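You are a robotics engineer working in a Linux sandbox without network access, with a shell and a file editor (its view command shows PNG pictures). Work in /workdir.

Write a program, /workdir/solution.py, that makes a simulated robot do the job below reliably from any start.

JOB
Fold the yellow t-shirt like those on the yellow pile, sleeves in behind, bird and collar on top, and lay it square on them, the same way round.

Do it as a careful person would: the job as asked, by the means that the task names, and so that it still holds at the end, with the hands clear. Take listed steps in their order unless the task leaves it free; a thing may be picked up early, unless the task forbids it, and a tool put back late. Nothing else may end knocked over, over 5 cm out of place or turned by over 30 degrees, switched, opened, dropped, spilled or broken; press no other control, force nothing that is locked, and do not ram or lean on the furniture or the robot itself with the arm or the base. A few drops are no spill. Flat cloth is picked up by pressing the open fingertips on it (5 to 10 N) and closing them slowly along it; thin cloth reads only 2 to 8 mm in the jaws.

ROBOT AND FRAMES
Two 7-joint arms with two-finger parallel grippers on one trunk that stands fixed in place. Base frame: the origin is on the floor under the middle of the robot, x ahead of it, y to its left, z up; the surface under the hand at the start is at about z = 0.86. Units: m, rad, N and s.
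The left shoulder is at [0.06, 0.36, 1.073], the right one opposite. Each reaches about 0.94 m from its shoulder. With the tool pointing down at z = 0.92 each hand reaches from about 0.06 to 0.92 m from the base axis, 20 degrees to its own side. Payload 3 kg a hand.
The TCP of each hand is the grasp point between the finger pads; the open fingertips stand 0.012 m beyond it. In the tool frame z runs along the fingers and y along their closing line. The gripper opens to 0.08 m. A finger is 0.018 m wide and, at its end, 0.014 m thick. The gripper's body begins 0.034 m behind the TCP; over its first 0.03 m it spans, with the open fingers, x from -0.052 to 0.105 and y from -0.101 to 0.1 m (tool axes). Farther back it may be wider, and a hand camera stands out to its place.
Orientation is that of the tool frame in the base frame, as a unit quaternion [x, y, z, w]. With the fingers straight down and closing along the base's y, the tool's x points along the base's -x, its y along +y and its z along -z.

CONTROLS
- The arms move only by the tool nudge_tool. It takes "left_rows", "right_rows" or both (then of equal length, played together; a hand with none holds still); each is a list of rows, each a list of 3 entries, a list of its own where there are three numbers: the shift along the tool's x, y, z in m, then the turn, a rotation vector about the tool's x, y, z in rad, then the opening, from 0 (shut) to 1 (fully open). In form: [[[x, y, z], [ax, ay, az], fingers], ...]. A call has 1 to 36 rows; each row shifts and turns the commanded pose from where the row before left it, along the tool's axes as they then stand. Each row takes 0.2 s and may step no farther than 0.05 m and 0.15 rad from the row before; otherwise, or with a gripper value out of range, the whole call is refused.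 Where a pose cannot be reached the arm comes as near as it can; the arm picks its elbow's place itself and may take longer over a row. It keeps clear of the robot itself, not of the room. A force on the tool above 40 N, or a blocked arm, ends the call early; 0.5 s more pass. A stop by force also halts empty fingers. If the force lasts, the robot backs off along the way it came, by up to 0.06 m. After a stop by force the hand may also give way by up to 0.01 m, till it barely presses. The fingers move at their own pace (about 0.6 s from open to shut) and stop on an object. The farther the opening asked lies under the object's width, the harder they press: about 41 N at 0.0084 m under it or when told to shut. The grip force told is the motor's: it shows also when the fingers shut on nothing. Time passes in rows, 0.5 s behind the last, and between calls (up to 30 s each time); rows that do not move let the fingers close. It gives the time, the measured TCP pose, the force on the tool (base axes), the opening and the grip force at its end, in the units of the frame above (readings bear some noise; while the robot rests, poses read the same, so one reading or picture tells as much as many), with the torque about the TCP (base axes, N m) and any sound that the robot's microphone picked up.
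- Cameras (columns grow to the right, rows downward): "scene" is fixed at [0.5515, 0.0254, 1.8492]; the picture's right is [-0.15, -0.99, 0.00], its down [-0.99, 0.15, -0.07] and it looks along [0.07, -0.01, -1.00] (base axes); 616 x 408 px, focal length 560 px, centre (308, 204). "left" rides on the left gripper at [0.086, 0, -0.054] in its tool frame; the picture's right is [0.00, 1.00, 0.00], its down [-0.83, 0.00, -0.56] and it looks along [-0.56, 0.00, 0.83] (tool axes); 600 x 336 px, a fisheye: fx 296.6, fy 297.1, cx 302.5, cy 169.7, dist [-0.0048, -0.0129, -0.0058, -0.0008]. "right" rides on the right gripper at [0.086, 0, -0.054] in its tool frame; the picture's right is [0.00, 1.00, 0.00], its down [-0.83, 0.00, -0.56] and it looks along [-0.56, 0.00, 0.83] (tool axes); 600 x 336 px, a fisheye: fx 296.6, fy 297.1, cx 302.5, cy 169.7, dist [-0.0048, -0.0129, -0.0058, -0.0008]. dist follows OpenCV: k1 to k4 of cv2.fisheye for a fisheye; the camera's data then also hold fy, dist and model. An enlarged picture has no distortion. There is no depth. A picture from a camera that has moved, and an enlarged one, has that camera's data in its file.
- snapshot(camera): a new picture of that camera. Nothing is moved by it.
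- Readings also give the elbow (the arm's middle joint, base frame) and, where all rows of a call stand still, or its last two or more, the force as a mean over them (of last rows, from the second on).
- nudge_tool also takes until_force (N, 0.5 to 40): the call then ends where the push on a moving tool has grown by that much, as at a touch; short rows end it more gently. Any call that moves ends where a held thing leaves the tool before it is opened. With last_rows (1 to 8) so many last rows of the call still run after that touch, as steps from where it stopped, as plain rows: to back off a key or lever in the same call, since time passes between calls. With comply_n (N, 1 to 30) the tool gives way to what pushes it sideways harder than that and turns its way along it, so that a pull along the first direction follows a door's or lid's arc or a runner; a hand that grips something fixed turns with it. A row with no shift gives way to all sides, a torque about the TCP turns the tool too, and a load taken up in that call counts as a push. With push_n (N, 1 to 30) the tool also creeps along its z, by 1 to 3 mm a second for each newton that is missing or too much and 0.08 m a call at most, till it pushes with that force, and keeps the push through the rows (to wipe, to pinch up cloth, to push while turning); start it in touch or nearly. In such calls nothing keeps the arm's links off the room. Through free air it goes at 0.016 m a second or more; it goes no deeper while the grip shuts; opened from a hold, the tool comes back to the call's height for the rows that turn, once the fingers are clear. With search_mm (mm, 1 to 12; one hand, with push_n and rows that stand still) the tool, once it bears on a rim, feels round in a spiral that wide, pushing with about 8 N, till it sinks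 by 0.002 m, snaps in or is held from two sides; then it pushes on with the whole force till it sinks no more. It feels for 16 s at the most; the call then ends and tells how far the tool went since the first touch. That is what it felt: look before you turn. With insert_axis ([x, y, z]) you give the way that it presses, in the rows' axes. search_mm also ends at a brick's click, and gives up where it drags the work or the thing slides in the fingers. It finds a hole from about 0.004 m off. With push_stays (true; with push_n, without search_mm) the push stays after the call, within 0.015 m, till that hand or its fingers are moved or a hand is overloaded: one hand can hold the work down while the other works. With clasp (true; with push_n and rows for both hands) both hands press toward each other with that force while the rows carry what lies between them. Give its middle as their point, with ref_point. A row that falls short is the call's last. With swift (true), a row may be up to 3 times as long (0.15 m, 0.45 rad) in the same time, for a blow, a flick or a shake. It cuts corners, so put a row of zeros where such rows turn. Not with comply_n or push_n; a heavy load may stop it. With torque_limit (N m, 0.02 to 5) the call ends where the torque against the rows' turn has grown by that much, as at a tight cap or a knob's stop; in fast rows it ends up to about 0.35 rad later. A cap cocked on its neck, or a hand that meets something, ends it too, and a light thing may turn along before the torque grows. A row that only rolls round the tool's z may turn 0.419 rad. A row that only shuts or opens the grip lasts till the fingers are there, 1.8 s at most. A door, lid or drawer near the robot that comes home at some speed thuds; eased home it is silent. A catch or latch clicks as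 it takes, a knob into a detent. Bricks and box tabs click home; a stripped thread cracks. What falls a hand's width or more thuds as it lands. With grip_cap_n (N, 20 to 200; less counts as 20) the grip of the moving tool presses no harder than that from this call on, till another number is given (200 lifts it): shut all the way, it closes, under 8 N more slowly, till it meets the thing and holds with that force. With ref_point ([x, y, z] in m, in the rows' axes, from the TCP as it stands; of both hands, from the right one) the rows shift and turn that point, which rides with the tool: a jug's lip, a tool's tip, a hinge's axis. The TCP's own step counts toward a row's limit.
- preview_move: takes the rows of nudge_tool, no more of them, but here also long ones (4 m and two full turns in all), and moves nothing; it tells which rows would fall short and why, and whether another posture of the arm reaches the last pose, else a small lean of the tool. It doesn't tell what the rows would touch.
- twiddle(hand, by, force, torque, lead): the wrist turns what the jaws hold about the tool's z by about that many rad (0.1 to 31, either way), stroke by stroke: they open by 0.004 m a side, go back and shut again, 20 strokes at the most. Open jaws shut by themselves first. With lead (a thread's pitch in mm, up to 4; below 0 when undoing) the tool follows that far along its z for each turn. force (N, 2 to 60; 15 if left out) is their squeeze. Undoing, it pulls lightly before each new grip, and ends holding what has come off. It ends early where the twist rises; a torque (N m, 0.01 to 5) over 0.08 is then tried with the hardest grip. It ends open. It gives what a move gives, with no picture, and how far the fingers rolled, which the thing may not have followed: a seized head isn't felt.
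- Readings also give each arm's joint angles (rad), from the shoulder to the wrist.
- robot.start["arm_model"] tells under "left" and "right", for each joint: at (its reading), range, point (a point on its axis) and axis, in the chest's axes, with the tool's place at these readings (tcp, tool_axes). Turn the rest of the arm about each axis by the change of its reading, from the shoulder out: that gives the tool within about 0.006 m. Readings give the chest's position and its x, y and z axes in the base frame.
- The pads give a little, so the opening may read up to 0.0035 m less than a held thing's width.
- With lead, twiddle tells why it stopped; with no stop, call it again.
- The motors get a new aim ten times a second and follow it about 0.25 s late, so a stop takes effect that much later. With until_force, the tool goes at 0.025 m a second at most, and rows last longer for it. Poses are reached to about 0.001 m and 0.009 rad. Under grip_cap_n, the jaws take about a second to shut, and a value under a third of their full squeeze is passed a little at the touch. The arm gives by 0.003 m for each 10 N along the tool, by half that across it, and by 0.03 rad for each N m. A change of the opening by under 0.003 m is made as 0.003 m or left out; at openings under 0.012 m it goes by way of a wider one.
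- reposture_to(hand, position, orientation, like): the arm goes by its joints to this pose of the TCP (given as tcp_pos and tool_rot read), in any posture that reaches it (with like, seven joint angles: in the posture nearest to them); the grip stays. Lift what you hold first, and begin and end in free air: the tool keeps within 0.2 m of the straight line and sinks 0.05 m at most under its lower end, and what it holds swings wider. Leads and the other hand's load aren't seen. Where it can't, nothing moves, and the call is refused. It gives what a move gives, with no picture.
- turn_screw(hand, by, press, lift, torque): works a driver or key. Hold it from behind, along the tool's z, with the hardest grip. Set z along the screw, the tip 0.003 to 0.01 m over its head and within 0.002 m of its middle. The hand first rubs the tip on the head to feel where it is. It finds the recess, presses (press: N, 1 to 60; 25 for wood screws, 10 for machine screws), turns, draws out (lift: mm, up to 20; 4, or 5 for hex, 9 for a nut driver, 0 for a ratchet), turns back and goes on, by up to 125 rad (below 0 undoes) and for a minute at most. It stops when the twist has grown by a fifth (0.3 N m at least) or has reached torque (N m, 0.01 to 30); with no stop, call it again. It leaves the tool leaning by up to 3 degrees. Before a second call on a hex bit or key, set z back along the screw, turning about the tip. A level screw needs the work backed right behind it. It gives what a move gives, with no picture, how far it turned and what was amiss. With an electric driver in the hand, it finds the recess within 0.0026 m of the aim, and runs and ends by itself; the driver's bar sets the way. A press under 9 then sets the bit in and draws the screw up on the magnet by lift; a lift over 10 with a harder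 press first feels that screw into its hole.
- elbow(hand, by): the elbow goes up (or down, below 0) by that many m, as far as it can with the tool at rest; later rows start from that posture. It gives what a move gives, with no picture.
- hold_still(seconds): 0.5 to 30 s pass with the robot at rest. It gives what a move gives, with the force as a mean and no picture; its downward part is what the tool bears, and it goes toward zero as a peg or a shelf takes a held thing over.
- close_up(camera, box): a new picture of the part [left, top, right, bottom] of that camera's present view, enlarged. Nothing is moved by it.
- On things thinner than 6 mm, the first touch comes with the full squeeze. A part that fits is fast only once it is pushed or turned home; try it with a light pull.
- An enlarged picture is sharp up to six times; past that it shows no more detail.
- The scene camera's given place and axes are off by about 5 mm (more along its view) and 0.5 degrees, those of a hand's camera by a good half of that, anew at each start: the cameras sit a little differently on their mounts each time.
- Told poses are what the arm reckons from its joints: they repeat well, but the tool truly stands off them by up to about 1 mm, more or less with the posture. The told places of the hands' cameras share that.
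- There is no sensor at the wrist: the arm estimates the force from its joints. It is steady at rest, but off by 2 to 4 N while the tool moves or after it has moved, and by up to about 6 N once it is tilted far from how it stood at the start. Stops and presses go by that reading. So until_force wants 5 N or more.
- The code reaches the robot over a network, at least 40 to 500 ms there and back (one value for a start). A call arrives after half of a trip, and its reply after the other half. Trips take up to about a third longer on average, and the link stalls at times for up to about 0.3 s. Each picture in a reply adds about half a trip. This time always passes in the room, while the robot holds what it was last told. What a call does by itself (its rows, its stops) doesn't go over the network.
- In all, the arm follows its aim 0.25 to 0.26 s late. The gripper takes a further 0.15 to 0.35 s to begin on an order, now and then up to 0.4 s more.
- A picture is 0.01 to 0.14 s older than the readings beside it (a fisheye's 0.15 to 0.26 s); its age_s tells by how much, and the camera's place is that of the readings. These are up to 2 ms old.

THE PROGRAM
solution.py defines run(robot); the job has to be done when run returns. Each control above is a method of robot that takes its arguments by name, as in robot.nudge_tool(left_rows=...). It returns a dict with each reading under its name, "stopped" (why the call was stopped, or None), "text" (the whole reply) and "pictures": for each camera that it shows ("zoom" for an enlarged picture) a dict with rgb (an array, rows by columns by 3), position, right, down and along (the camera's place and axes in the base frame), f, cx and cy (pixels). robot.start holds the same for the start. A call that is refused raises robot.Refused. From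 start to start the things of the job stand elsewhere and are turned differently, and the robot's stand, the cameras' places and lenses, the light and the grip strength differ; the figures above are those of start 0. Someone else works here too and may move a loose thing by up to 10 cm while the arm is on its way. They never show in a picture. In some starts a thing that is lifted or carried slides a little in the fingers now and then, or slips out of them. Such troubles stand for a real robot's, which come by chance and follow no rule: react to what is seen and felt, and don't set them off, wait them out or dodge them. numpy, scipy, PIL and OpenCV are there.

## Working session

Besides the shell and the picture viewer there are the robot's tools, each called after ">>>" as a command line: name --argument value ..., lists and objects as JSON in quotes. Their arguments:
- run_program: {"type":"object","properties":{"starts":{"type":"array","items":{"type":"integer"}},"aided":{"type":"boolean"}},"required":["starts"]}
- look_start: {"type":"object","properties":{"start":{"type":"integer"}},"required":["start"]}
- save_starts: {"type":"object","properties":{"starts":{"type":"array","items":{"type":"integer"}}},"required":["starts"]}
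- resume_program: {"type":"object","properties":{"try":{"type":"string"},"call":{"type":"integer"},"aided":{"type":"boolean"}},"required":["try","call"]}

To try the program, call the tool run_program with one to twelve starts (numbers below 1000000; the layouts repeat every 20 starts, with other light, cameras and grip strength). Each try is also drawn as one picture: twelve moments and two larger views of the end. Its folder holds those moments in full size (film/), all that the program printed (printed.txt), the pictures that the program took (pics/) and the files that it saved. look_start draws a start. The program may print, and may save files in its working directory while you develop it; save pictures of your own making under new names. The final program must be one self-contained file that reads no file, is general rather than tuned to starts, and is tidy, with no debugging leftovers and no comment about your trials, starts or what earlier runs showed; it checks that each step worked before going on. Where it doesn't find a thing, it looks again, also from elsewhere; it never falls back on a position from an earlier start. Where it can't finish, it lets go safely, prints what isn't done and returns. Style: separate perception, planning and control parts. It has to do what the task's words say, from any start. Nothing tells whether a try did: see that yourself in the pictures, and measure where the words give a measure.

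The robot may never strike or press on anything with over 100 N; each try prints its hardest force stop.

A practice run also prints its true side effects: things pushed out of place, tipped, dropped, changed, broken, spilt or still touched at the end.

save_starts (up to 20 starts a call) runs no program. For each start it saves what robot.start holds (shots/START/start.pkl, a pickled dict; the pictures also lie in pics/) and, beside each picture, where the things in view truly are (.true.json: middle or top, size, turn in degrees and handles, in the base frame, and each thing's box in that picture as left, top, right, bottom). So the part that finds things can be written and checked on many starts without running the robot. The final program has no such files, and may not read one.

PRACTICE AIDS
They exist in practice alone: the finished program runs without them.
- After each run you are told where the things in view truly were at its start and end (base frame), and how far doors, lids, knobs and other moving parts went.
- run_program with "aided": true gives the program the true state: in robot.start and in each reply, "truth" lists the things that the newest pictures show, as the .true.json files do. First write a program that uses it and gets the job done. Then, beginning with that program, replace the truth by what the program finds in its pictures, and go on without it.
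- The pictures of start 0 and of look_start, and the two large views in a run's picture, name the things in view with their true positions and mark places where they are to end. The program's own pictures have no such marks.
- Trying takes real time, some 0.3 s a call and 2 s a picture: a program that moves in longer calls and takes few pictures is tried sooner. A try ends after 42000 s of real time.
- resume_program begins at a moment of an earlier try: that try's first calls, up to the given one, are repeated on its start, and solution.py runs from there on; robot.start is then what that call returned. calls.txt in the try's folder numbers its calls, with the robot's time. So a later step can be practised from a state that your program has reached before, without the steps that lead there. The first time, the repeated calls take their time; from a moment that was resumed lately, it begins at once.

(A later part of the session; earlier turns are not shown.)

>>> run_program --starts '[60,61,62,64,65,67,70,66,72,73,74,77]' --aided true

```text
start 60: the program ran to its end; ended at 217 s after 127 calls; force stops 0; side effects: none; picture: runs/013_start60/film.png
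truly, at the start (base frame, m): yellow t-shirt middle [0.642, -0.181, 0.862], its own corners (two of the hem, then the upper outer ends) [[0.484, -0.018, 0.862], [0.441, -0.284, 0.865], [0.695, -0.401, 0.863], [0.762, 0.012, 0.863]], the middle of its top edge [0.801, -0.206, 0.862], 100% lying open; folded yellow t-shirt middle [0.588, 0.285, 0.898], turned -109.0 degrees; folded yellow t-shirt middle [0.596, 0.279, 0.878], turned -111.0 degrees; shirt pile board middle [0.599, 0.286, 0.881], turned -110.0 degrees; separated paint bottle middle [0.88, 0.25, 0.908], turned 90.0 degrees; blunt pencil middle [0.851, 0.35, 0.864], turned -84.0 degrees; blunt pencil middle [0.851, 0.39, 0.864], turned -87.0 degrees; separated paint bottle middle [0.88, 0.18, 0.908], turned 90.0 degrees; blunt pencil middle [0.851, 0.43, 0.864], turned -90.0 degrees
truly, at the end (base frame, m): yellow t-shirt middle [0.576, 0.291, 0.92], its own corners (two of the hem, then the upper outer ends) [[0.672, 0.309, 0.917], [0.642, 0.22, 0.92], [0.62, 0.295, 0.917], [0.592, 0.262, 0.919]], the middle of its top edge [0.661, 0.267, 0.913], 29% lying open; folded yellow t-shirt middle [0.588, 0.285, 0.898], turned -109.0 degrees; folded yellow t-shirt middle [0.596, 0.279, 0.878], turned -111.0 degrees; shirt pile board middle [0.599, 0.286, 0.881], turned -110.0 degrees; separated paint bottle middle [0.88, 0.25, 0.908], turned 90.0 degrees; blunt pencil middle [0.851, 0.35, 0.864], turned -84.0 degrees; separated paint bottle middle [0.88, 0.18, 0.908], turned 90.0 degrees
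truly, parts that move: paint shaker switch turns from 0 (shut) to 36 (open) degrees: -0 at the start, -0 to -0 on the way, -0 at the end; ultrasonic run key slides from 0 (shut) to 4 (open) mm: -0 at the start, -0 to -0 on the way, -0 at the end; paint shaker cup turns from 0 (shut) to 360 (open) degrees: -0 at the start, -0 to -0 on the way, -0 at the end; shavings drawer slides from 0 (shut) to 78 (open) mm: 0 at the start, 0 to 0 on the way, 0 at the end
Done: the shirt lies folded on the pile.

start 61: the program ran to its end; ended at 213 s after 125 calls; force stops 0; side effects: none; picture: runs/013_start61/film.png
truly, at the start (base frame, m): yellow t-shirt middle [0.635, -0.18, 0.862], its own corners (two of the hem, then the upper outer ends) [[0.819, -0.313, 0.862], [0.816, -0.043, 0.865], [0.545, 0.028, 0.863], [0.55, -0.39, 0.863]], the middle of its top edge [0.474, -0.182, 0.862], 100% lying open; folded yellow t-shirt middle [0.591, 0.331, 0.898], turned -85.0 degrees; folded yellow t-shirt middle [0.6, 0.338, 0.878], turned -88.0 degrees; shirt pile board middle [0.6, 0.337, 0.881], turned -86.0 degrees; separated paint bottle middle [0.88, 0.25, 0.908], turned 90.0 degrees; separated paint bottle middle [0.88, 0.18, 0.908], turned 90.0 degrees; blunt pencil middle [0.851, 0.35, 0.864], turned -84.0 degrees
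truly, at the end (base frame, m): yellow t-shirt middle [0.583, 0.332, 0.919], its own corners (two of the hem, then the upper outer ends) [[0.654, 0.379, 0.92], [0.655, 0.293, 0.917], [0.62, 0.357, 0.914], [0.627, 0.323, 0.918]], the middle of its top edge [0.676, 0.346, 0.91], 31% lying open; folded yellow t-shirt middle [0.591, 0.332, 0.898], turned -85.0 degrees; folded yellow t-shirt middle [0.6, 0.338, 0.878], turned -88.0 degrees; shirt pile board middle [0.6, 0.337, 0.881], turned -86.0 degrees; blunt pencil middle [0.851, 0.35, 0.864], turned -84.0 degrees; separated paint bottle middle [0.88, 0.25, 0.908], turned 90.0 degrees; blunt pencil middle [0.851, 0.39, 0.864], turned -87.0 degrees; blunt pencil middle [0.851, 0.43, 0.864], turned -90.0 degrees
truly, parts that move: ultrasonic run key slides from 0 (shut) to 4 (open) mm: -0 at the start, -0 to -0 on the way, -0 at the end; paint shaker switch turns from 0 (shut) to 36 (open) degrees: -0 at the start, -0 to -0 on the way, -0 at the end; paint shaker cup turns from 0 (shut) to 360 (open) degrees: -0 at the start, -0 to -0 on the way, -0 at the end; shavings drawer slides from 0 (shut) to 78 (open) mm: 0 at the start, 0 to 0 on the way, 0 at the end
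Done: the shirt lies folded on the pile.

start 62: the program ran to its end; ended at 249 s after 144 calls; force stops 0; side effects: none; picture: runs/013_start62/film.png
truly, at the start (base frame, m): yellow t-shirt middle [0.642, -0.18, 0.862], its own corners (two of the hem, then the upper outer ends) [[0.462, -0.042, 0.862], [0.458, -0.312, 0.865], [0.727, -0.391, 0.863], [0.733, 0.028, 0.863]], the middle of its top edge [0.803, -0.183, 0.862], 100% lying open; folded yellow t-shirt middle [0.588, 0.3, 0.898], turned -66.0 degrees; folded yellow t-shirt middle [0.593, 0.312, 0.878], turned -69.0 degrees; shirt pile board middle [0.595, 0.308, 0.881], turned -67.0 degrees
truly, at the end (base frame, m): yellow t-shirt middle [0.58, 0.297, 0.919], its own corners (two of the hem, then the upper outer ends) [[0.634, 0.38, 0.918], [0.68, 0.284, 0.918], [0.619, 0.327, 0.916], [0.617, 0.304, 0.914]], the middle of its top edge [0.657, 0.333, 0.915], 30% lying open; folded yellow t-shirt middle [0.588, 0.3, 0.898], turned -66.0 degrees; folded yellow t-shirt middle [0.593, 0.312, 0.878], turned -69.0 degrees; shirt pile board middle [0.595, 0.308, 0.881], turned -67.0 degrees; separated paint bottle middle [0.88, 0.25, 0.908], turned 90.0 degrees; blunt pencil middle [0.851, 0.35, 0.864], turned -84.0 degrees; blunt pencil middle [0.851, 0.39, 0.864], turned -87.0 degrees; separated paint bottle middle [0.88, 0.18, 0.908], turned 90.0 degrees
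truly, parts that move: paint shaker switch turns from 0 (shut) to 36 (open) degrees: -0 at the start, -0 to -0 on the way, -0 at the end; ultrasonic run key slides from 0 (shut) to 4 (open) mm: -0 at the start, -0 to -0 on the way, -0 at the end; paint shaker cup turns from 0 (shut) to 360 (open) degrees: -0 at the start, -0 to -0 on the way, -0 at the end; painting bench top left drawer slides from 0 (shut) to 601 (open) mm: 0 at the start, 0 to 0 on the way, 0 at the end; painting bench bottom left drawer slides from 0 (shut) to 601 (open) mm: 0 at the start, 0 to 0 on the way, 0 at the end; painting bench top far left drawer slides from 0 (shut) to 601 (open) mm: 0 at the start, 0 to 0 on the way, 0 at the end; painting bench bottom far left drawer slides from 0 (shut) to 601 (open) mm: 0 at the start, 0 to 0 on the way, 0 at the end; shavings drawer slides from 0 (shut) to 78 (open) mm: 0 at the start, 0 to 0 on the way, 0 at the end
Done: the shirt lies folded on the pile.

start 64: the program ran to its end; ended at 251 s after 143 calls; force stops 0; side effects: none; picture: runs/013_start64/film.png
truly, at the start (base frame, m): yellow t-shirt middle [0.642, -0.18, 0.862], its own corners (two of the hem, then the upper outer ends) [[0.469, -0.035, 0.862], [0.452, -0.303, 0.865], [0.717, -0.394, 0.863], [0.743, 0.023, 0.863]], the middle of its top edge [0.803, -0.19, 0.862], 100% lying open; folded yellow t-shirt middle [0.602, 0.254, 0.898], turned -99.0 degrees; folded yellow t-shirt middle [0.61, 0.249, 0.878], turned -101.0 degrees; shirt pile board middle [0.613, 0.257, 0.881], turned -100.0 degrees; separated paint bottle middle [0.88, 0.25, 0.908], turned 90.0 degrees; blunt pencil middle [0.851, 0.35, 0.864], turned -84.0 degrees; separated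 paint bottle middle [0.88, 0.18, 0.908], turned 90.0 degrees; blunt pencil middle [0.851, 0.39, 0.864], turned -87.0 degrees; blunt pencil middle [0.851, 0.43, 0.864], turned -90.0 degrees; airbrush colour cup middle [0.88, 0.07, 0.876], turned 90.0 degrees
truly, at the end (base frame, m): yellow t-shirt middle [0.59, 0.252, 0.921], its own corners (two of the hem, then the upper outer ends) [[0.68, 0.279, 0.915], [0.658, 0.204, 0.925], [0.644, 0.256, 0.919], [0.616, 0.233, 0.917]], the middle of its top edge [0.676, 0.241, 0.912], 28% lying open; folded yellow t-shirt middle [0.602, 0.255, 0.898], turned -99.0 degrees; folded yellow t-shirt middle [0.61, 0.249, 0.878], turned -101.0 degrees; shirt pile board middle [0.613, 0.257, 0.881], turned -100.0 degrees; separated paint bottle middle [0.88, 0.25, 0.908], turned 90.0 degrees; separated paint bottle middle [0.88, 0.18, 0.908], turned 90.0 degrees; blunt pencil middle [0.851, 0.35, 0.864], turned -84.0 degrees
truly, parts that move: paint shaker switch turns from 0 (shut) to 36 (open) degrees: -0 at the start, -0 to -0 on the way, -0 at the end; ultrasonic run key slides from 0 (shut) to 4 (open) mm: -0 at the start, -0 to -0 on the way, -0 at the end; painting bench top left drawer slides from 0 (shut) to 601 (open) mm: 0 at the start, 0 to 0 on the way, 0 at the end; painting bench bottom left drawer slides from 0 (shut) to 601 (open) mm: 0 at the start, 0 to 0 on the way, 0 at the end; painting bench top far left drawer slides from 0 (shut) to 601 (open) mm: 0 at the start, 0 to 0 on the way, 0 at the end; painting bench bottom far left drawer slides from 0 (shut) to 601 (open) mm: 0 at the start, 0 to 0 on the way, 0 at the end; paint shaker cup turns from 0 (shut) to 360 (open) degrees: -0 at the start, -0 to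 -0 on the way, -0 at the end; shavings drawer slides from 0 (shut) to 78 (open) mm: 0 at the start, 0 to 0 on the way, 0 at the end
Done: the shirt lies folded on the pile.

start 65: the program ran to its end; ended at 309 s after 172 calls; force stops 0; side effects: none; picture: runs/013_start65/film.png
truly, at the start (base frame, m): yellow t-shirt middle [0.642, -0.18, 0.862], its own corners (two of the hem, then the upper outer ends) [[0.456, -0.051, 0.862], [0.465, -0.32, 0.865], [0.737, -0.386, 0.863], [0.723, 0.032, 0.863]], the middle of its top edge [0.803, -0.174, 0.862], 100% lying open; folded yellow t-shirt middle [0.582, 0.248, 0.898], turned -69.0 degrees; folded yellow t-shirt middle [0.589, 0.26, 0.878], turned -72.0 degrees; shirt pile board middle [0.59, 0.256, 0.881], turned -71.0 degrees; separated paint bottle middle [0.88, 0.25, 0.908], turned 90.0 degrees; separated paint bottle middle [0.88, 0.18, 0.908], turned 90.0 degrees; blunt pencil middle [0.851, 0.35, 0.864], turned -84.0 degrees; blunt pencil middle [0.851, 0.39, 0.864], turned -87.0 degrees; blunt pencil middle [0.851, 0.43, 0.864], turned -90.0 degrees; airbrush colour cup middle [0.88, 0.07, 0.876], turned 90.0 degrees; paint shaker switch middle [0.988, 0.174, 0.886], turned to -0.0 degrees (shut 0.0, open 36.0); airbrush colour cup middle [0.88, 0.01, 0.876], turned 90.0 degrees
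truly, at the end (base frame, m): yellow t-shirt middle [0.57, 0.245, 0.919], its own corners (two of the hem, then the upper outer ends) [[0.644, 0.299, 0.922], [0.669, 0.232, 0.921], [0.576, 0.279, 0.921], [0.62, 0.222, 0.918]], the middle of its top edge [0.65, 0.279, 0.919], 28% lying open; folded yellow t-shirt middle [0.582, 0.248, 0.898], turned -69.0 degrees; folded yellow t-shirt middle [0.589, 0.26, 0.878], turned -72.0 degrees; shirt pile board middle [0.59, 0.256, 0.881], turned -71.0 degrees; separated paint bottle middle [0.88, 0.25, 0.908], turned 90.0 degrees; separated paint bottle middle [0.88, 0.18, 0.908], turned 90.0 degrees
truly, parts that move: paint shaker switch turns from 0 (shut) to 36 (open) degrees: -0 at the start, -0 to -0 on the way, -0 at the end; ultrasonic run key slides from 0 (shut) to 4 (open) mm: -0 at the start, -0 to -0 on the way, -0 at the end; painting bench top left drawer slides from 0 (shut) to 601 (open) mm: 0 at the start, 0 to 0 on the way, 0 at the end; painting bench bottom left drawer slides from 0 (shut) to 601 (open) mm: 0 at the start, 0 to 0 on the way, 0 at the end; painting bench top far left drawer slides from 0 (shut) to 601 (open) mm: 0 at the start, 0 to 0 on the way, 0 at the end; painting bench bottom far left drawer slides from 0 (shut) to 601 (open) mm: 0 at the start, 0 to 0 on the way, 0 at the end; paint shaker cup turns from 0 (shut) to 360 (open) degrees: -0 at the start, -0 to -0 on the way, -0 at the end; shavings drawer slides from 0 (shut) to 78 (open) mm: 0 at the start, 0 to 0 on the way, 0 at the end
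Done: the shirt lies folded on the pile.

start 67: the program ran to its end; ended at 259 s after 155 calls; force stops 0; side effects: none; picture: runs/013_start67/film.png
truly, at the start (base frame, m): yellow t-shirt middle [0.642, -0.18, 0.862], its own corners (two of the hem, then the upper outer ends) [[0.482, -0.02, 0.862], [0.442, -0.286, 0.865], [0.698, -0.4, 0.863], [0.76, 0.014, 0.863]], the middle of its top edge [0.801, -0.204, 0.862], 100% lying open; folded yellow t-shirt middle [0.583, 0.246, 0.898], turned -73.0 degrees; folded yellow t-shirt middle [0.591, 0.258, 0.878], turned -76.0 degrees; shirt pile board middle [0.592, 0.254, 0.881], turned -75.0 degrees; airbrush colour cup middle [0.88, 0.01, 0.876], turned 90.0 degrees
truly, at the end (base frame, m): yellow t-shirt middle [0.575, 0.247, 0.919], its own corners (two of the hem, then the upper outer ends) [[0.641, 0.317, 0.916], [0.674, 0.212, 0.923], [0.61, 0.281, 0.92], [0.619, 0.226, 0.913]], the middle of its top edge [0.656, 0.275, 0.912], 29% lying open; folded yellow t-shirt middle [0.583, 0.246, 0.898], turned -73.0 degrees; folded yellow t-shirt middle [0.591, 0.258, 0.878], turned -76.0 degrees; shirt pile board middle [0.592, 0.254, 0.881], turned -75.0 degrees; separated paint bottle middle [0.88, 0.25, 0.908], turned 90.0 degrees; separated paint bottle middle [0.88, 0.18, 0.908], turned 90.0 degrees
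truly, parts that move: paint shaker switch turns from 0 (shut) to 36 (open) degrees: -0 at the start, -0 to -0 on the way, -0 at the end; ultrasonic run key slides from 0 (shut) to 4 (open) mm: -0 at the start, -0 to -0 on the way, -0 at the end; paint shaker cup turns from 0 (shut) to 360 (open) degrees: -0 at the start, -0 to -0 on the way, -0 at the end; shavings drawer slides from 0 (shut) to 78 (open) mm: 0 at the start, 0 to 0 on the way, 0 at the end
Done: the shirt lies folded on the pile.

start 70: the program ran to its end; ended at 246 s after 142 calls; force stops 0; side effects: none; picture: runs/013_start70/film.png
truly, at the start (base frame, m): yellow t-shirt middle [0.642, -0.18, 0.862], its own corners (two of the hem, then the upper outer ends) [[0.47, -0.032, 0.862], [0.451, -0.301, 0.865], [0.715, -0.395, 0.863], [0.745, 0.022, 0.863]], the middle of its top edge [0.803, -0.192, 0.862], 100% lying open; folded yellow t-shirt middle [0.552, 0.231, 0.898], turned -89.0 degrees; folded yellow t-shirt middle [0.56, 0.234, 0.878], turned -92.0 degrees; shirt pile board middle [0.563, 0.236, 0.881], turned -91.0 degrees; blunt pencil middle [0.851, 0.35, 0.864], turned -84.0 degrees; blunt pencil middle [0.851, 0.39, 0.864], turned -87.0 degrees; separated paint bottle middle [0.88, 0.25, 0.908], turned 90.0 degrees; blunt pencil middle [0.851, 0.43, 0.864], turned -90.0 degrees; separated paint bottle middle [0.88, 0.18, 0.908], turned 90.0 degrees
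truly, at the end (base frame, m): yellow t-shirt middle [0.543, 0.231, 0.919], its own corners (two of the hem, then the upper outer ends) [[0.627, 0.281, 0.919], [0.628, 0.187, 0.915], [0.588, 0.241, 0.919], [0.581, 0.21, 0.916]], the middle of its top edge [0.631, 0.231, 0.918], 30% lying open; folded yellow t-shirt middle [0.554, 0.231, 0.898], turned -88.0 degrees; folded yellow t-shirt middle [0.562, 0.235, 0.878], turned -91.0 degrees; shirt pile board middle [0.564, 0.236, 0.881], turned -90.0 degrees
truly, parts that move: ultrasonic run key slides from 0 (shut) to 4 (open) mm: -0 at the start, -0 to -0 on the way, -0 at the end; paint shaker switch turns from 0 (shut) to 36 (open) degrees: -0 at the start, -0 to -0 on the way, -0 at the end; painting bench top left drawer slides from 0 (shut) to 601 (open) mm: 0 at the start, 0 to 0 on the way, 0 at the end; painting bench bottom left drawer slides from 0 (shut) to 601 (open) mm: 0 at the start, 0 to 0 on the way, 0 at the end; painting bench top far left drawer slides from 0 (shut) to 601 (open) mm: 0 at the start, 0 to 0 on the way, 0 at the end; painting bench bottom far left drawer slides from 0 (shut) to 601 (open) mm: 0 at the start, 0 to 0 on the way, 0 at the end; paint shaker cup turns from 0 (shut) to 360 (open) degrees: -0 at the start, -0 to -0 on the way, -0 at the end
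Done: the shirt lies folded on the pile.

start 66: the program ran to its end; ended at 309 s after 146 calls; force stops 0; side effects: none; picture: runs/013_start66/film.png
truly, at the start (base frame, m): yellow t-shirt middle [0.635, -0.18, 0.862], its own corners (two of the hem, then the upper outer ends) [[0.802, -0.333, 0.862], [0.831, -0.065, 0.865], [0.57, 0.038, 0.863], [0.525, -0.378, 0.863]], the middle of its top edge [0.475, -0.162, 0.862], 100% lying open; folded yellow t-shirt middle [0.578, 0.255, 0.898], turned -98.0 degrees; folded yellow t-shirt middle [0.586, 0.251, 0.878], turned -101.0 degrees; shirt pile board middle [0.589, 0.259, 0.881], turned -100.0 degrees
truly, at the end (base frame, m): yellow t-shirt middle [0.567, 0.258, 0.92], its own corners (two of the hem, then the upper outer ends) [[0.663, 0.309, 0.919], [0.644, 0.202, 0.917], [0.596, 0.285, 0.913], [0.586, 0.23, 0.923]], the middle of its top edge [0.653, 0.247, 0.918], 29% lying open; folded yellow t-shirt middle [0.579, 0.255, 0.898], turned -98.0 degrees; folded yellow t-shirt middle [0.587, 0.251, 0.878], turned -101.0 degrees; shirt pile board middle [0.589, 0.259, 0.881], turned -100.0 degrees; separated paint bottle middle [0.88, 0.25, 0.908], turned 90.0 degrees; separated paint bottle middle [0.88, 0.18, 0.908], turned 90.0 degrees
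truly, parts that move: paint shaker switch turns from 0 (shut) to 36 (open) degrees: -0 at the start, -0 to -0 on the way, -0 at the end; ultrasonic run key slides from 0 (shut) to 4 (open) mm: -0 at the start, -0 to -0 on the way, -0 at the end; paint shaker cup turns from 0 (shut) to 360 (open) degrees: -0 at the start, -0 to -0 on the way, -0 at the end; shavings drawer slides from 0 (shut) to 78 (open) mm: 0 at the start, 0 to 0 on the way, 0 at the end
Done: the shirt lies folded on the pile.

start 72: the program ran to its end; ended at 251 s after 145 calls; force stops 0; side effects: none; picture: runs/013_start72/film.png
truly, at the start (base frame, m): yellow t-shirt middle [0.635, -0.18, 0.862], its own corners (two of the hem, then the upper outer ends) [[0.835, -0.287, 0.862], [0.795, -0.02, 0.865], [0.517, 0.014, 0.863], [0.579, -0.4, 0.863]], the middle of its top edge [0.476, -0.204, 0.862], 100% lying open; folded yellow t-shirt middle [0.582, 0.321, 0.898], turned -82.0 degrees; folded yellow t-shirt middle [0.591, 0.33, 0.878], turned -84.0 degrees; shirt pile board middle [0.592, 0.327, 0.881], turned -83.0 degrees; blunt pencil middle [0.851, 0.35, 0.864], turned -84.0 degrees; separated paint bottle middle [0.88, 0.25, 0.908], turned 90.0 degrees; blunt pencil middle [0.851, 0.39, 0.864], turned -87.0 degrees
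truly, at the end (base frame, m): yellow t-shirt middle [0.574, 0.328, 0.919], its own corners (two of the hem, then the upper outer ends) [[0.645, 0.393, 0.915], [0.656, 0.251, 0.923], [0.615, 0.356, 0.914], [0.634, 0.308, 0.914]], the middle of its top edge [0.659, 0.353, 0.91], 31% lying open; folded yellow t-shirt middle [0.583, 0.321, 0.898], turned -82.0 degrees; folded yellow t-shirt middle [0.592, 0.33, 0.878], turned -84.0 degrees; shirt pile board middle [0.592, 0.327, 0.881], turned -83.0 degrees; blunt pencil middle [0.851, 0.35, 0.864], turned -84.0 degrees; separated paint bottle middle [0.88, 0.25, 0.908], turned 90.0 degrees; blunt pencil middle [0.851, 0.39, 0.864], turned -87.0 degrees
truly, parts that move: ultrasonic run key slides from 0 (shut) to 4 (open) mm: -0 at the start, -0 to -0 on the way, -0 at the end; paint shaker switch turns from 0 (shut) to 36 (open) degrees: -0 at the start, -0 to -0 on the way, -0 at the end; paint shaker cup turns from 0 (shut) to 360 (open) degrees: -0 at the start, -0 to -0 on the way, -0 at the end; shavings drawer slides from 0 (shut) to 78 (open) mm: 0 at the start, 0 to 0 on the way, 0 at the end
Done: the shirt lies folded on the pile.

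start 73: the program ran to its end; ended at 259 s after 154 calls; force stops 0; side effects: none; picture: runs/013_start73/film.png
truly, at the start (base frame, m): yellow t-shirt middle [0.635, -0.18, 0.862], its own corners (two of the hem, then the upper outer ends) [[0.824, -0.305, 0.862], [0.81, -0.037, 0.865], [0.537, 0.025, 0.863], [0.558, -0.393, 0.863]], the middle of its top edge [0.474, -0.188, 0.862], 100% lying open; folded yellow t-shirt middle [0.607, 0.281, 0.898], turned -86.0 degrees; folded yellow t-shirt middle [0.617, 0.286, 0.878], turned -89.0 degrees; shirt pile board middle [0.617, 0.286, 0.881], turned -87.0 degrees; blunt pencil middle [0.851, 0.39, 0.864], turned -87.0 degrees; blunt pencil middle [0.851, 0.35, 0.864], turned -84.0 degrees; blunt pencil middle [0.851, 0.43, 0.864], turned -90.0 degrees; separated paint bottle middle [0.88, 0.25, 0.908], turned 90.0 degrees; separated paint bottle middle [0.88, 0.18, 0.908], turned 90.0 degrees; airbrush colour cup middle [0.88, 0.01, 0.876], turned 90.0 degrees
truly, at the end (base frame, m): yellow t-shirt middle [0.588, 0.278, 0.917], its own corners (two of the hem, then the upper outer ends) [[0.67, 0.316, 0.918], [0.641, 0.172, 0.875], [0.62, 0.29, 0.914], [0.628, 0.26, 0.924]], the middle of its top edge [0.681, 0.296, 0.913], 32% lying open; folded yellow t-shirt middle [0.611, 0.281, 0.898], turned -87.0 degrees; folded yellow t-shirt middle [0.619, 0.286, 0.878], turned -89.0 degrees; shirt pile board middle [0.617, 0.286, 0.881], turned -87.0 degrees; separated paint bottle middle [0.88, 0.25, 0.908], turned 90.0 degrees; separated paint bottle middle [0.88, 0.18, 0.908], turned 90.0 degrees; blunt pencil middle [0.851, 0.35, 0.864], turned -84.0 degrees; blunt pencil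 middle [0.851, 0.39, 0.864], turned -87.0 degrees
truly, parts that move: paint shaker switch turns from 0 (shut) to 36 (open) degrees: -0 at the start, -0 to -0 on the way, -0 at the end; ultrasonic run key slides from 0 (shut) to 4 (open) mm: -0 at the start, -0 to -0 on the way, -0 at the end; paint shaker cup turns from 0 (shut) to 360 (open) degrees: -0 at the start, -0 to -0 on the way, -0 at the end; shavings drawer slides from 0 (shut) to 78 (open) mm: 0 at the start, 0 to 0 on the way, 0 at the end
Done: the shirt lies folded on the pile.

start 74: the program ran to its end; ended at 335 s after 173 calls; force stops 0; side effects: none; picture: runs/013_start74/film.png
truly, at the start (base frame, m): yellow t-shirt middle [0.635, -0.18, 0.862], its own corners (two of the hem, then the upper outer ends) [[0.809, -0.325, 0.862], [0.825, -0.057, 0.865], [0.56, 0.034, 0.863], [0.535, -0.383, 0.863]], the middle of its top edge [0.474, -0.17, 0.862], 100% lying open; folded yellow t-shirt middle [0.582, 0.301, 0.898], turned -99.0 degrees; folded yellow t-shirt middle [0.59, 0.296, 0.878], turned -102.0 degrees; shirt pile board middle [0.593, 0.305, 0.881], turned -100.0 degrees
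truly, at the end (base frame, m): yellow t-shirt middle [0.575, 0.305, 0.919], its own corners (two of the hem, then the upper outer ends) [[0.66, 0.35, 0.915], [0.642, 0.259, 0.915], [0.623, 0.331, 0.918], [0.605, 0.269, 0.921]], the middle of its top edge [0.666, 0.293, 0.91], 30% lying open; folded yellow t-shirt middle [0.582, 0.302, 0.898], turned -99.0 degrees; folded yellow t-shirt middle [0.59, 0.296, 0.878], turned -102.0 degrees; shirt pile board middle [0.593, 0.305, 0.881], turned -100.0 degrees; separated paint bottle middle [0.88, 0.25, 0.908], turned 90.0 degrees; blunt pencil middle [0.851, 0.35, 0.864], turned -84.0 degrees
truly, parts that move: ultrasonic run key slides from 0 (shut) to 4 (open) mm: -0 at the start, -0 to -0 on the way, -0 at the end; paint shaker switch turns from 0 (shut) to 36 (open) degrees: -0 at the start, -0 to -0 on the way, -0 at the end; paint shaker cup turns from 0 (shut) to 360 (open) degrees: -0 at the start, -0 to -0 on the way, -0 at the end; shavings drawer slides from 0 (shut) to 78 (open) mm: 0 at the start, 0 to 0 on the way, 0 at the end
Done: the shirt lies folded on the pile.

start 77: the program ran to its end; ended at 290 s after 142 calls; force stops 0; side effects: none; picture: runs/013_start77/film.png
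truly, at the start (base frame, m): yellow t-shirt middle [0.635, -0.181, 0.862], its own corners (two of the hem, then the upper outer ends) [[0.839, -0.28, 0.862], [0.789, -0.015, 0.865], [0.51, 0.009, 0.863], [0.587, -0.402, 0.863]], the middle of its top edge [0.477, -0.21, 0.862], 100% lying open; folded yellow t-shirt middle [0.597, 0.293, 0.898], turned -82.0 degrees; folded yellow t-shirt middle [0.606, 0.303, 0.878], turned -84.0 degrees; shirt pile board middle [0.606, 0.3, 0.881], turned -83.0 degrees; blunt pencil middle [0.851, 0.35, 0.864], turned -84.0 degrees; separated paint bottle middle [0.88, 0.25, 0.908], turned 90.0 degrees; blunt pencil middle [0.851, 0.39, 0.864], turned -87.0 degrees; blunt pencil middle [0.851, 0.43, 0.864], turned -90.0 degrees; separated paint bottle middle [0.88, 0.18, 0.908], turned 90.0 degrees
truly, at the end (base frame, m): yellow t-shirt middle [0.589, 0.291, 0.92], its own corners (two of the hem, then the upper outer ends) [[0.66, 0.363, 0.915], [0.667, 0.264, 0.915], [0.628, 0.308, 0.913], [0.632, 0.273, 0.927]], the middle of its top edge [0.679, 0.3, 0.91], 30% lying open; folded yellow t-shirt middle [0.597, 0.294, 0.898], turned -82.0 degrees; folded yellow t-shirt middle [0.606, 0.303, 0.878], turned -84.0 degrees; shirt pile board middle [0.606, 0.3, 0.881], turned -83.0 degrees; separated paint bottle middle [0.88, 0.25, 0.908], turned 90.0 degrees; blunt pencil middle [0.851, 0.35, 0.864], turned -84.0 degrees; separated paint bottle middle [0.88, 0.18, 0.908], turned 90.0 degrees; blunt pencil middle [0.851, 0.39, 0.864], turned -87.0 degrees
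truly, parts that move: paint shaker switch turns from 0 (shut) to 36 (open) degrees: -0 at the start, -0 to -0 on the way, -0 at the end; ultrasonic run key slides from 0 (shut) to 4 (open) mm: -0 at the start, -0 to -0 on the way, -0 at the end; paint shaker cup turns from 0 (shut) to 360 (open) degrees: -0 at the start, -0 to -0 on the way, -0 at the end; painting bench top left drawer slides from 0 (shut) to 601 (open) mm: 0 at the start, 0 to 0 on the way, 0 at the end; painting bench top far left drawer slides from 0 (shut) to 601 (open) mm: 0 at the start, 0 to 0 on the way, 0 at the end; painting bench bottom far left drawer slides from 0 (shut) to 601 (open) mm: 0 at the start, 0 to 0 on the way, 0 at the end; shavings drawer slides from 0 (shut) to 78 (open) mm: 0 at the start, 0 to 0 on the way, 0 at the end
Done: the shirt lies folded on the pile.
```

```bash
cd /workdir; python dev/summ.py 013 | sed 's/m0.00 //g; s/pb[0-9.-]* \?//g' | grep -v '^   \[\[13. 13. 13. 21. 1..\] \[13. 13. 13. 21. 1..\]\] P3.[0-9]/3.[0-9] $'; python dev/ends.py 013
```

```text
start60 top 0.9067 0 {'CREASE_PATS': ()}  
   [[77 74 72 69 69] [132 134 135 213 139]] P3.2/2.8 
   [[72 70 69 68 68] [88 85 81 78 74]] strip 0.3459 0.1501 z0.887 P6.2/7.0 
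   end [] 0.1747, width=0.1546) [-0.0951 -0.0776] [0.0844 0.0853] [-0.037   0.0042] sides [0.148 0.149 0.159 0.157] top0.941
start61 top 0.9036 1 {'CREASE_PATS': ()}  
   [[132 132 134 212 133] [80 77 75 73 71]] P3.5/3.0 
   [[78 80 78 77 77] [81 78 76 73 70]] strip 0.3411 0.1535 z0.886 P6.2/5.4 
   end [] 0.1787, width=0.1625) [-0.0908 -0.0837] [0.0929 0.0913] [-0.0232  0.0003] sides [0.15  0.151 0.161 0.176] top0.938
start62 top 0.9023 2 None  
   [[82 75 74 73 73] [131 133 135 212 141]] P3.2/3.2 
   [[77 74 72 70 68] [81 80 76 76 72]] strip 0.3427 0.1489 z0.882 P7.0/6.5 
   end [] 0.1775, width=0.1664) [-0.0922 -0.0925] [0.0891 0.0864] [-0.0339  0.002 ] sides [0.154 0.142 0.155 0.171] top0.937
start64 top 0.9063 4 None  
   [[78 71 72 73 72] [131 133 135 213 137]] P3.1/4.1 
   [[80 78 74 71 68] [78 74 73 76 77]] strip 0.3413 0.1484 z0.884 P5.0/6.2 
   end [] 0.1745, width=0.1541) [-0.0941 -0.0797] [0.0842 0.0819] [-0.0319 -0.0034] sides [0.147 0.159 0.157 0.142] top0.939
start65 top 0.9038 5 {'PAT': [-0.05, -0.015, 0.02]}  
   [[74 70 69 68 71] [132 134 136 212 140]] P3.2/2.9 
   [[69 66 64 62 62] [85 83 77 78 80]] strip 0.3425 0.1430 z0.884 P8.5/6.0 
   end [] 0.1745, width=0.1494) [-0.0928 -0.0751] [0.0854 0.0842] [-0.0373  0.0021] sides [0.153 0.138 0.157 0.149] top0.939 
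   end [] 0.1740, width=0.1508) [-0.0937 -0.0766] [0.0846 0.0848] [-0.0381  0.0022] sides [0.153 0.138 0.16  0.15 ] top0.935
start66 top 0.9073 6 None  
   [[133 134 135 211 137] [79 74 75 74 75]] P3.6/3.4 
   [[81 77 75 74 76] [80 78 75 72 68]] strip 0.3400 0.1495 z0.883 P8.2/6.8 
   end [] 0.1732, width=0.1524) [-0.0933 -0.0787] [0.0852 0.0833] [-0.0338  0.0003] sides [0.145 0.147 0.162 0.152] top0.941
start67 top 0.9048 REFUSED 7 {'CREASE_PATS': (), 'PAT': [-0.05, -0.015, 0.02]}  
   [[74 70 68 67 68] [132 133 135 212 140]] P3.2/2.8 
   [[64 63 64 64 65] [88 86 80 76 73]] strip 0.3469 0.1432 z0.883 P6.6/4.9 
   end [] 0.1755, width=0.1551) [-0.0933 -0.0849] [0.0873 0.0883] [-0.0346  0.0066] sides [0.161 0.13  0.153 0.164] top0.939 
   end [] 0.1751, width=0.1562) [-0.0934 -0.0853] [0.088  0.0884] [-0.0345  0.0073] sides [0.162 0.129 0.156 0.165] top0.939
start70 top 0.9058 10 None  
   [[81 74 72 72 71] [131 131 134 212 138]] P3.2/3.2 
   [[78 75 72 69 65] [84 82 79 79 80]] strip 0.3399 0.1513 z0.881 P7.2/6.5 
   end [] 0.1746, width=0.1594) [-0.0924 -0.0895] [0.0866 0.0846] [-0.033   0.0011] sides [0.154 0.146 0.151 0.161] top0.938
start72 top 0.9049 12 None  
   [[134 134 134 211 135] [78 70 71 68 68]] P3.7/3.0 
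   [[80 73 71 71 74] [78 71 70 65 61]] strip 0.3413 0.1398 z0.883 m0.06 SLIP P7.1/5.3 
   end [] 0.1736, width=0.1645) [-0.0892 -0.0904] [0.0921 0.0962] [-0.0276  0.0135] sides [0.149 0.13  0.145 0.189] top0.939
start73 top 0.9055 13 {'CREASE_PATS': (), 'PAT': [-0.05, -0.015, 0.02]}  
   [[133 134 135 213 140] [80 76 74 70 67]] P3.4/3.1 
   [[88 86 80 77 75] [74 71 70 67 65]] strip 0.3460 0.1501 z0.884 P6.5/6.0 
   end [] 0.1802, width=0.1613) [-0.0984 -0.0939] [0.0822 0.0847] [-0.0343  0.0025] sides [0.146 0.149 0.135 0.164] top0.939 
   end [] 0.1808, width=0.1626) [-0.0996 -0.0938] [0.0821 0.0855] [-0.035   0.0037] sides [0.148 0.149 0.135 0.165] top0.940
start74 top 0.9061 14 {'PAT': [-0.05, -0.015, 0.02]}  
   [[132 133 134 212 132] [73 70 70 67 67]] P3.5/3.2 
   [[87 81 76 76 78] [68 68 68 63 62]] strip 0.3396 0.1435 z0.884 P6.2/6.2 
   end [] 0.1786, width=0.1489) [-0.0919 -0.0775] [0.0937 0.0835] [-0.0217  0.0024] sides [0.142 0.152 0.163 0.15 ] top0.939 
   end [] 0.1782, width=0.1498) [-0.0927 -0.0782] [0.0927 0.0835] [-0.0228  0.0015] sides [0.142 0.152 0.165 0.152] top0.938
start77 top 0.9041 17 None  
   [[134 133 133 212 130] [73 69 70 69 69]] P3.4/3.2 
   [[87 81 78 78 79] [73 70 68 64 61]] strip 0.3410 0.1454 z0.883 P6.2/5.3 
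   end [] 0.1754, width=0.1539) [-0.0919 -0.0887] [0.0918 0.0783] [-0.0225 -0.0022] sides [0.154 0.139 0.149 0.167] top0.940
```

View /tmp/m.png

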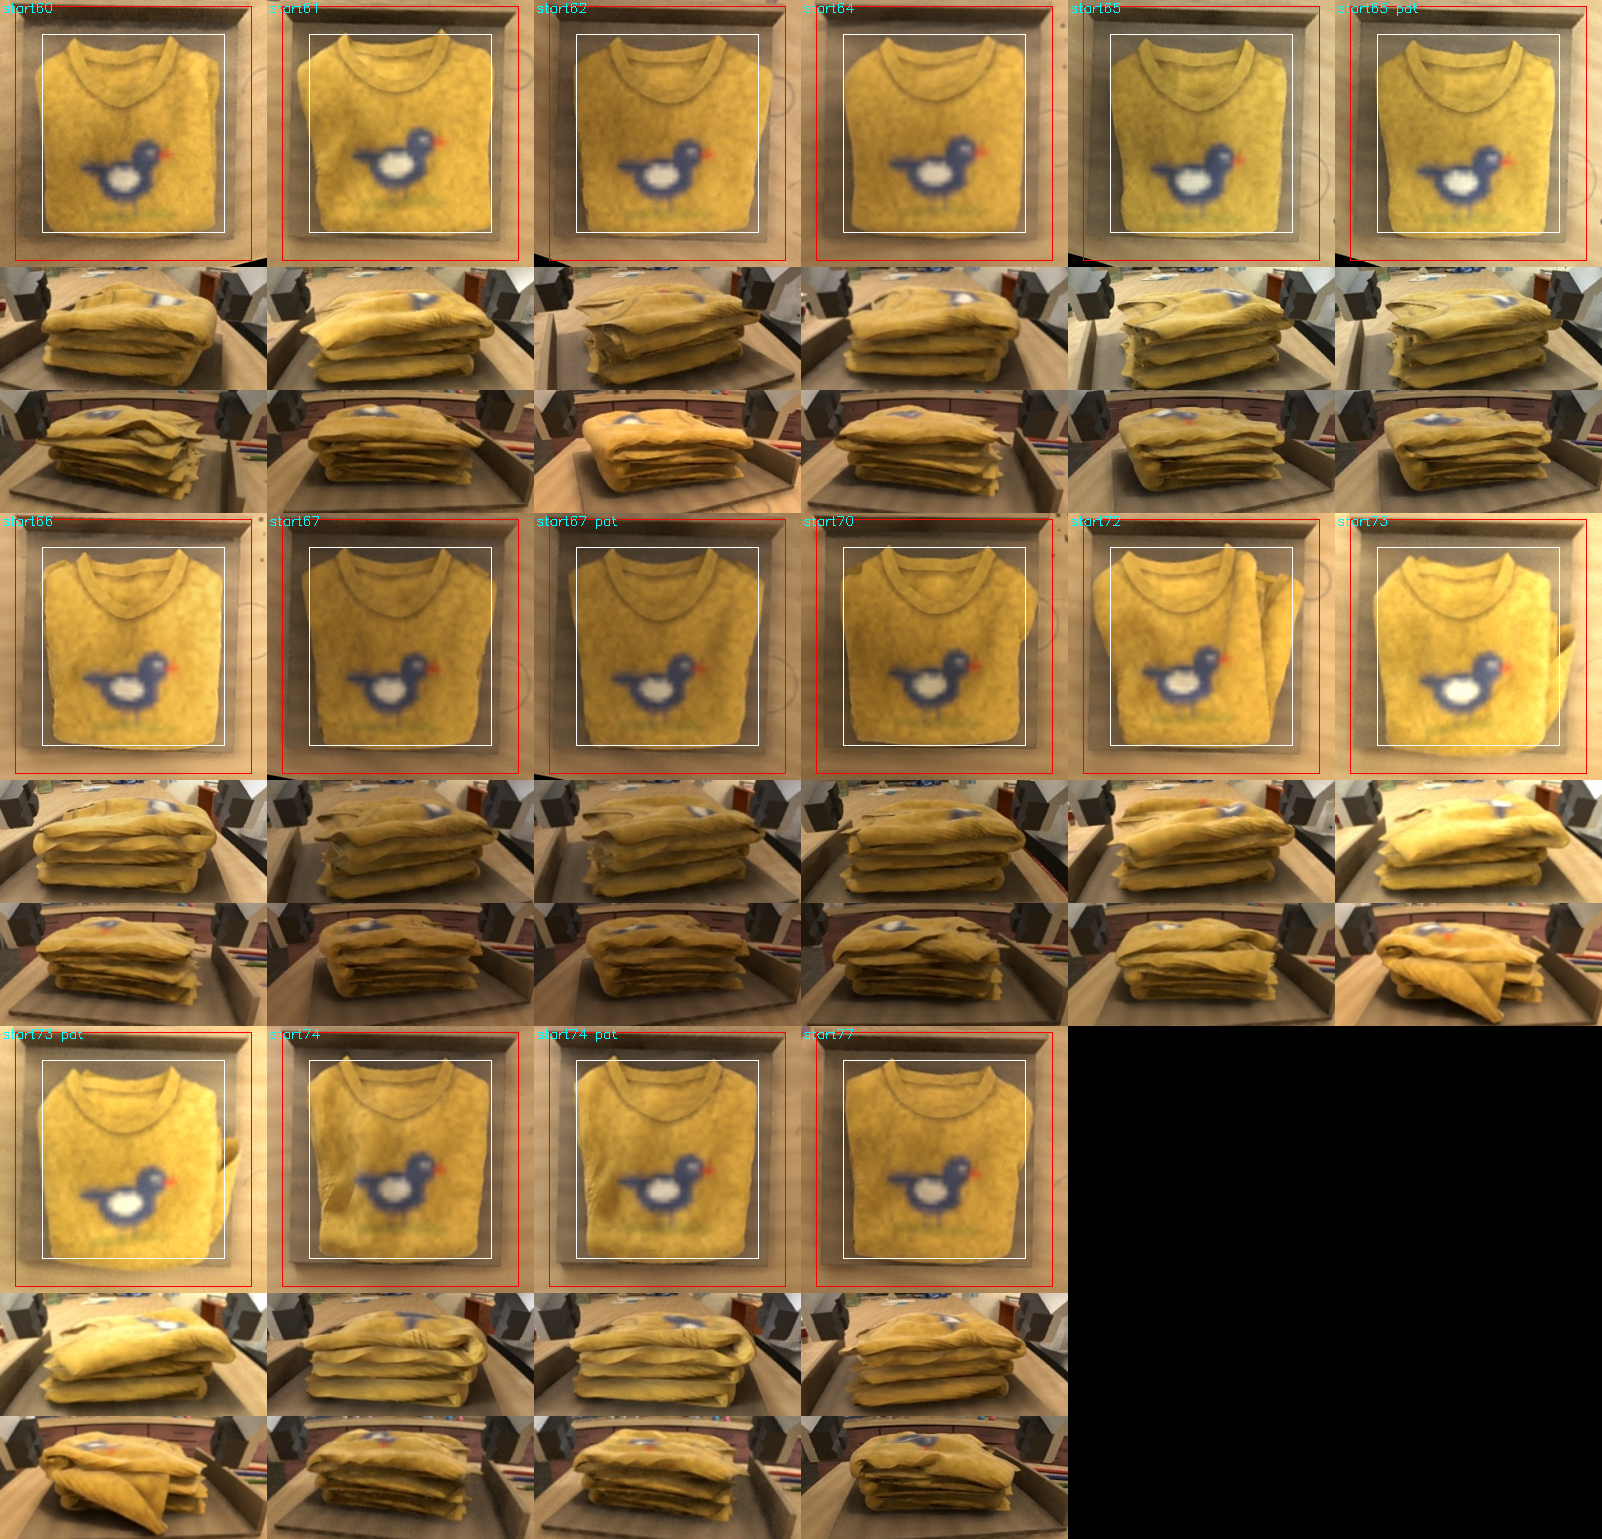

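```bash
cd /workdir && cat > dev/hang.py <<'E'
import sys,glob,re; sys.path.insert(0,'dev')
import numpy as np, cv2
ims=[]
for a in sys.argv[1:]:
    d='runs/'+a; L=open(d+'/log.txt').read(); i=L.rfind('## pinched')
    row=[]
    for h in ('left','right'):
        f=sorted(glob.glob(d+f'/pics/*_{h}.png'))[L[:i].count("snapshot {'camera': '%s'}"%h)+1]
        im=cv2.imread(f)[::-1,::-1][30:290,130:470].copy(); cv2.putText(im,a+' '+h,(2,12),0,0.45,(255,255,0),1); row.append(im)
    ims.append(np.hstack(row))
if len(ims)%2: ims.append(0*ims[0])
cv2.imwrite('/tmp/m.png',np.vstack([np.hstack(ims[i:i+2]) for i in range(0,len(ims),2)]))
E
python dev/hang.py 013_start72 013_start73 012_start46 012_start42 013_start61 013_start66 013_start74 013_start64 013_start77 013_start65
```

```text
(no output)
```

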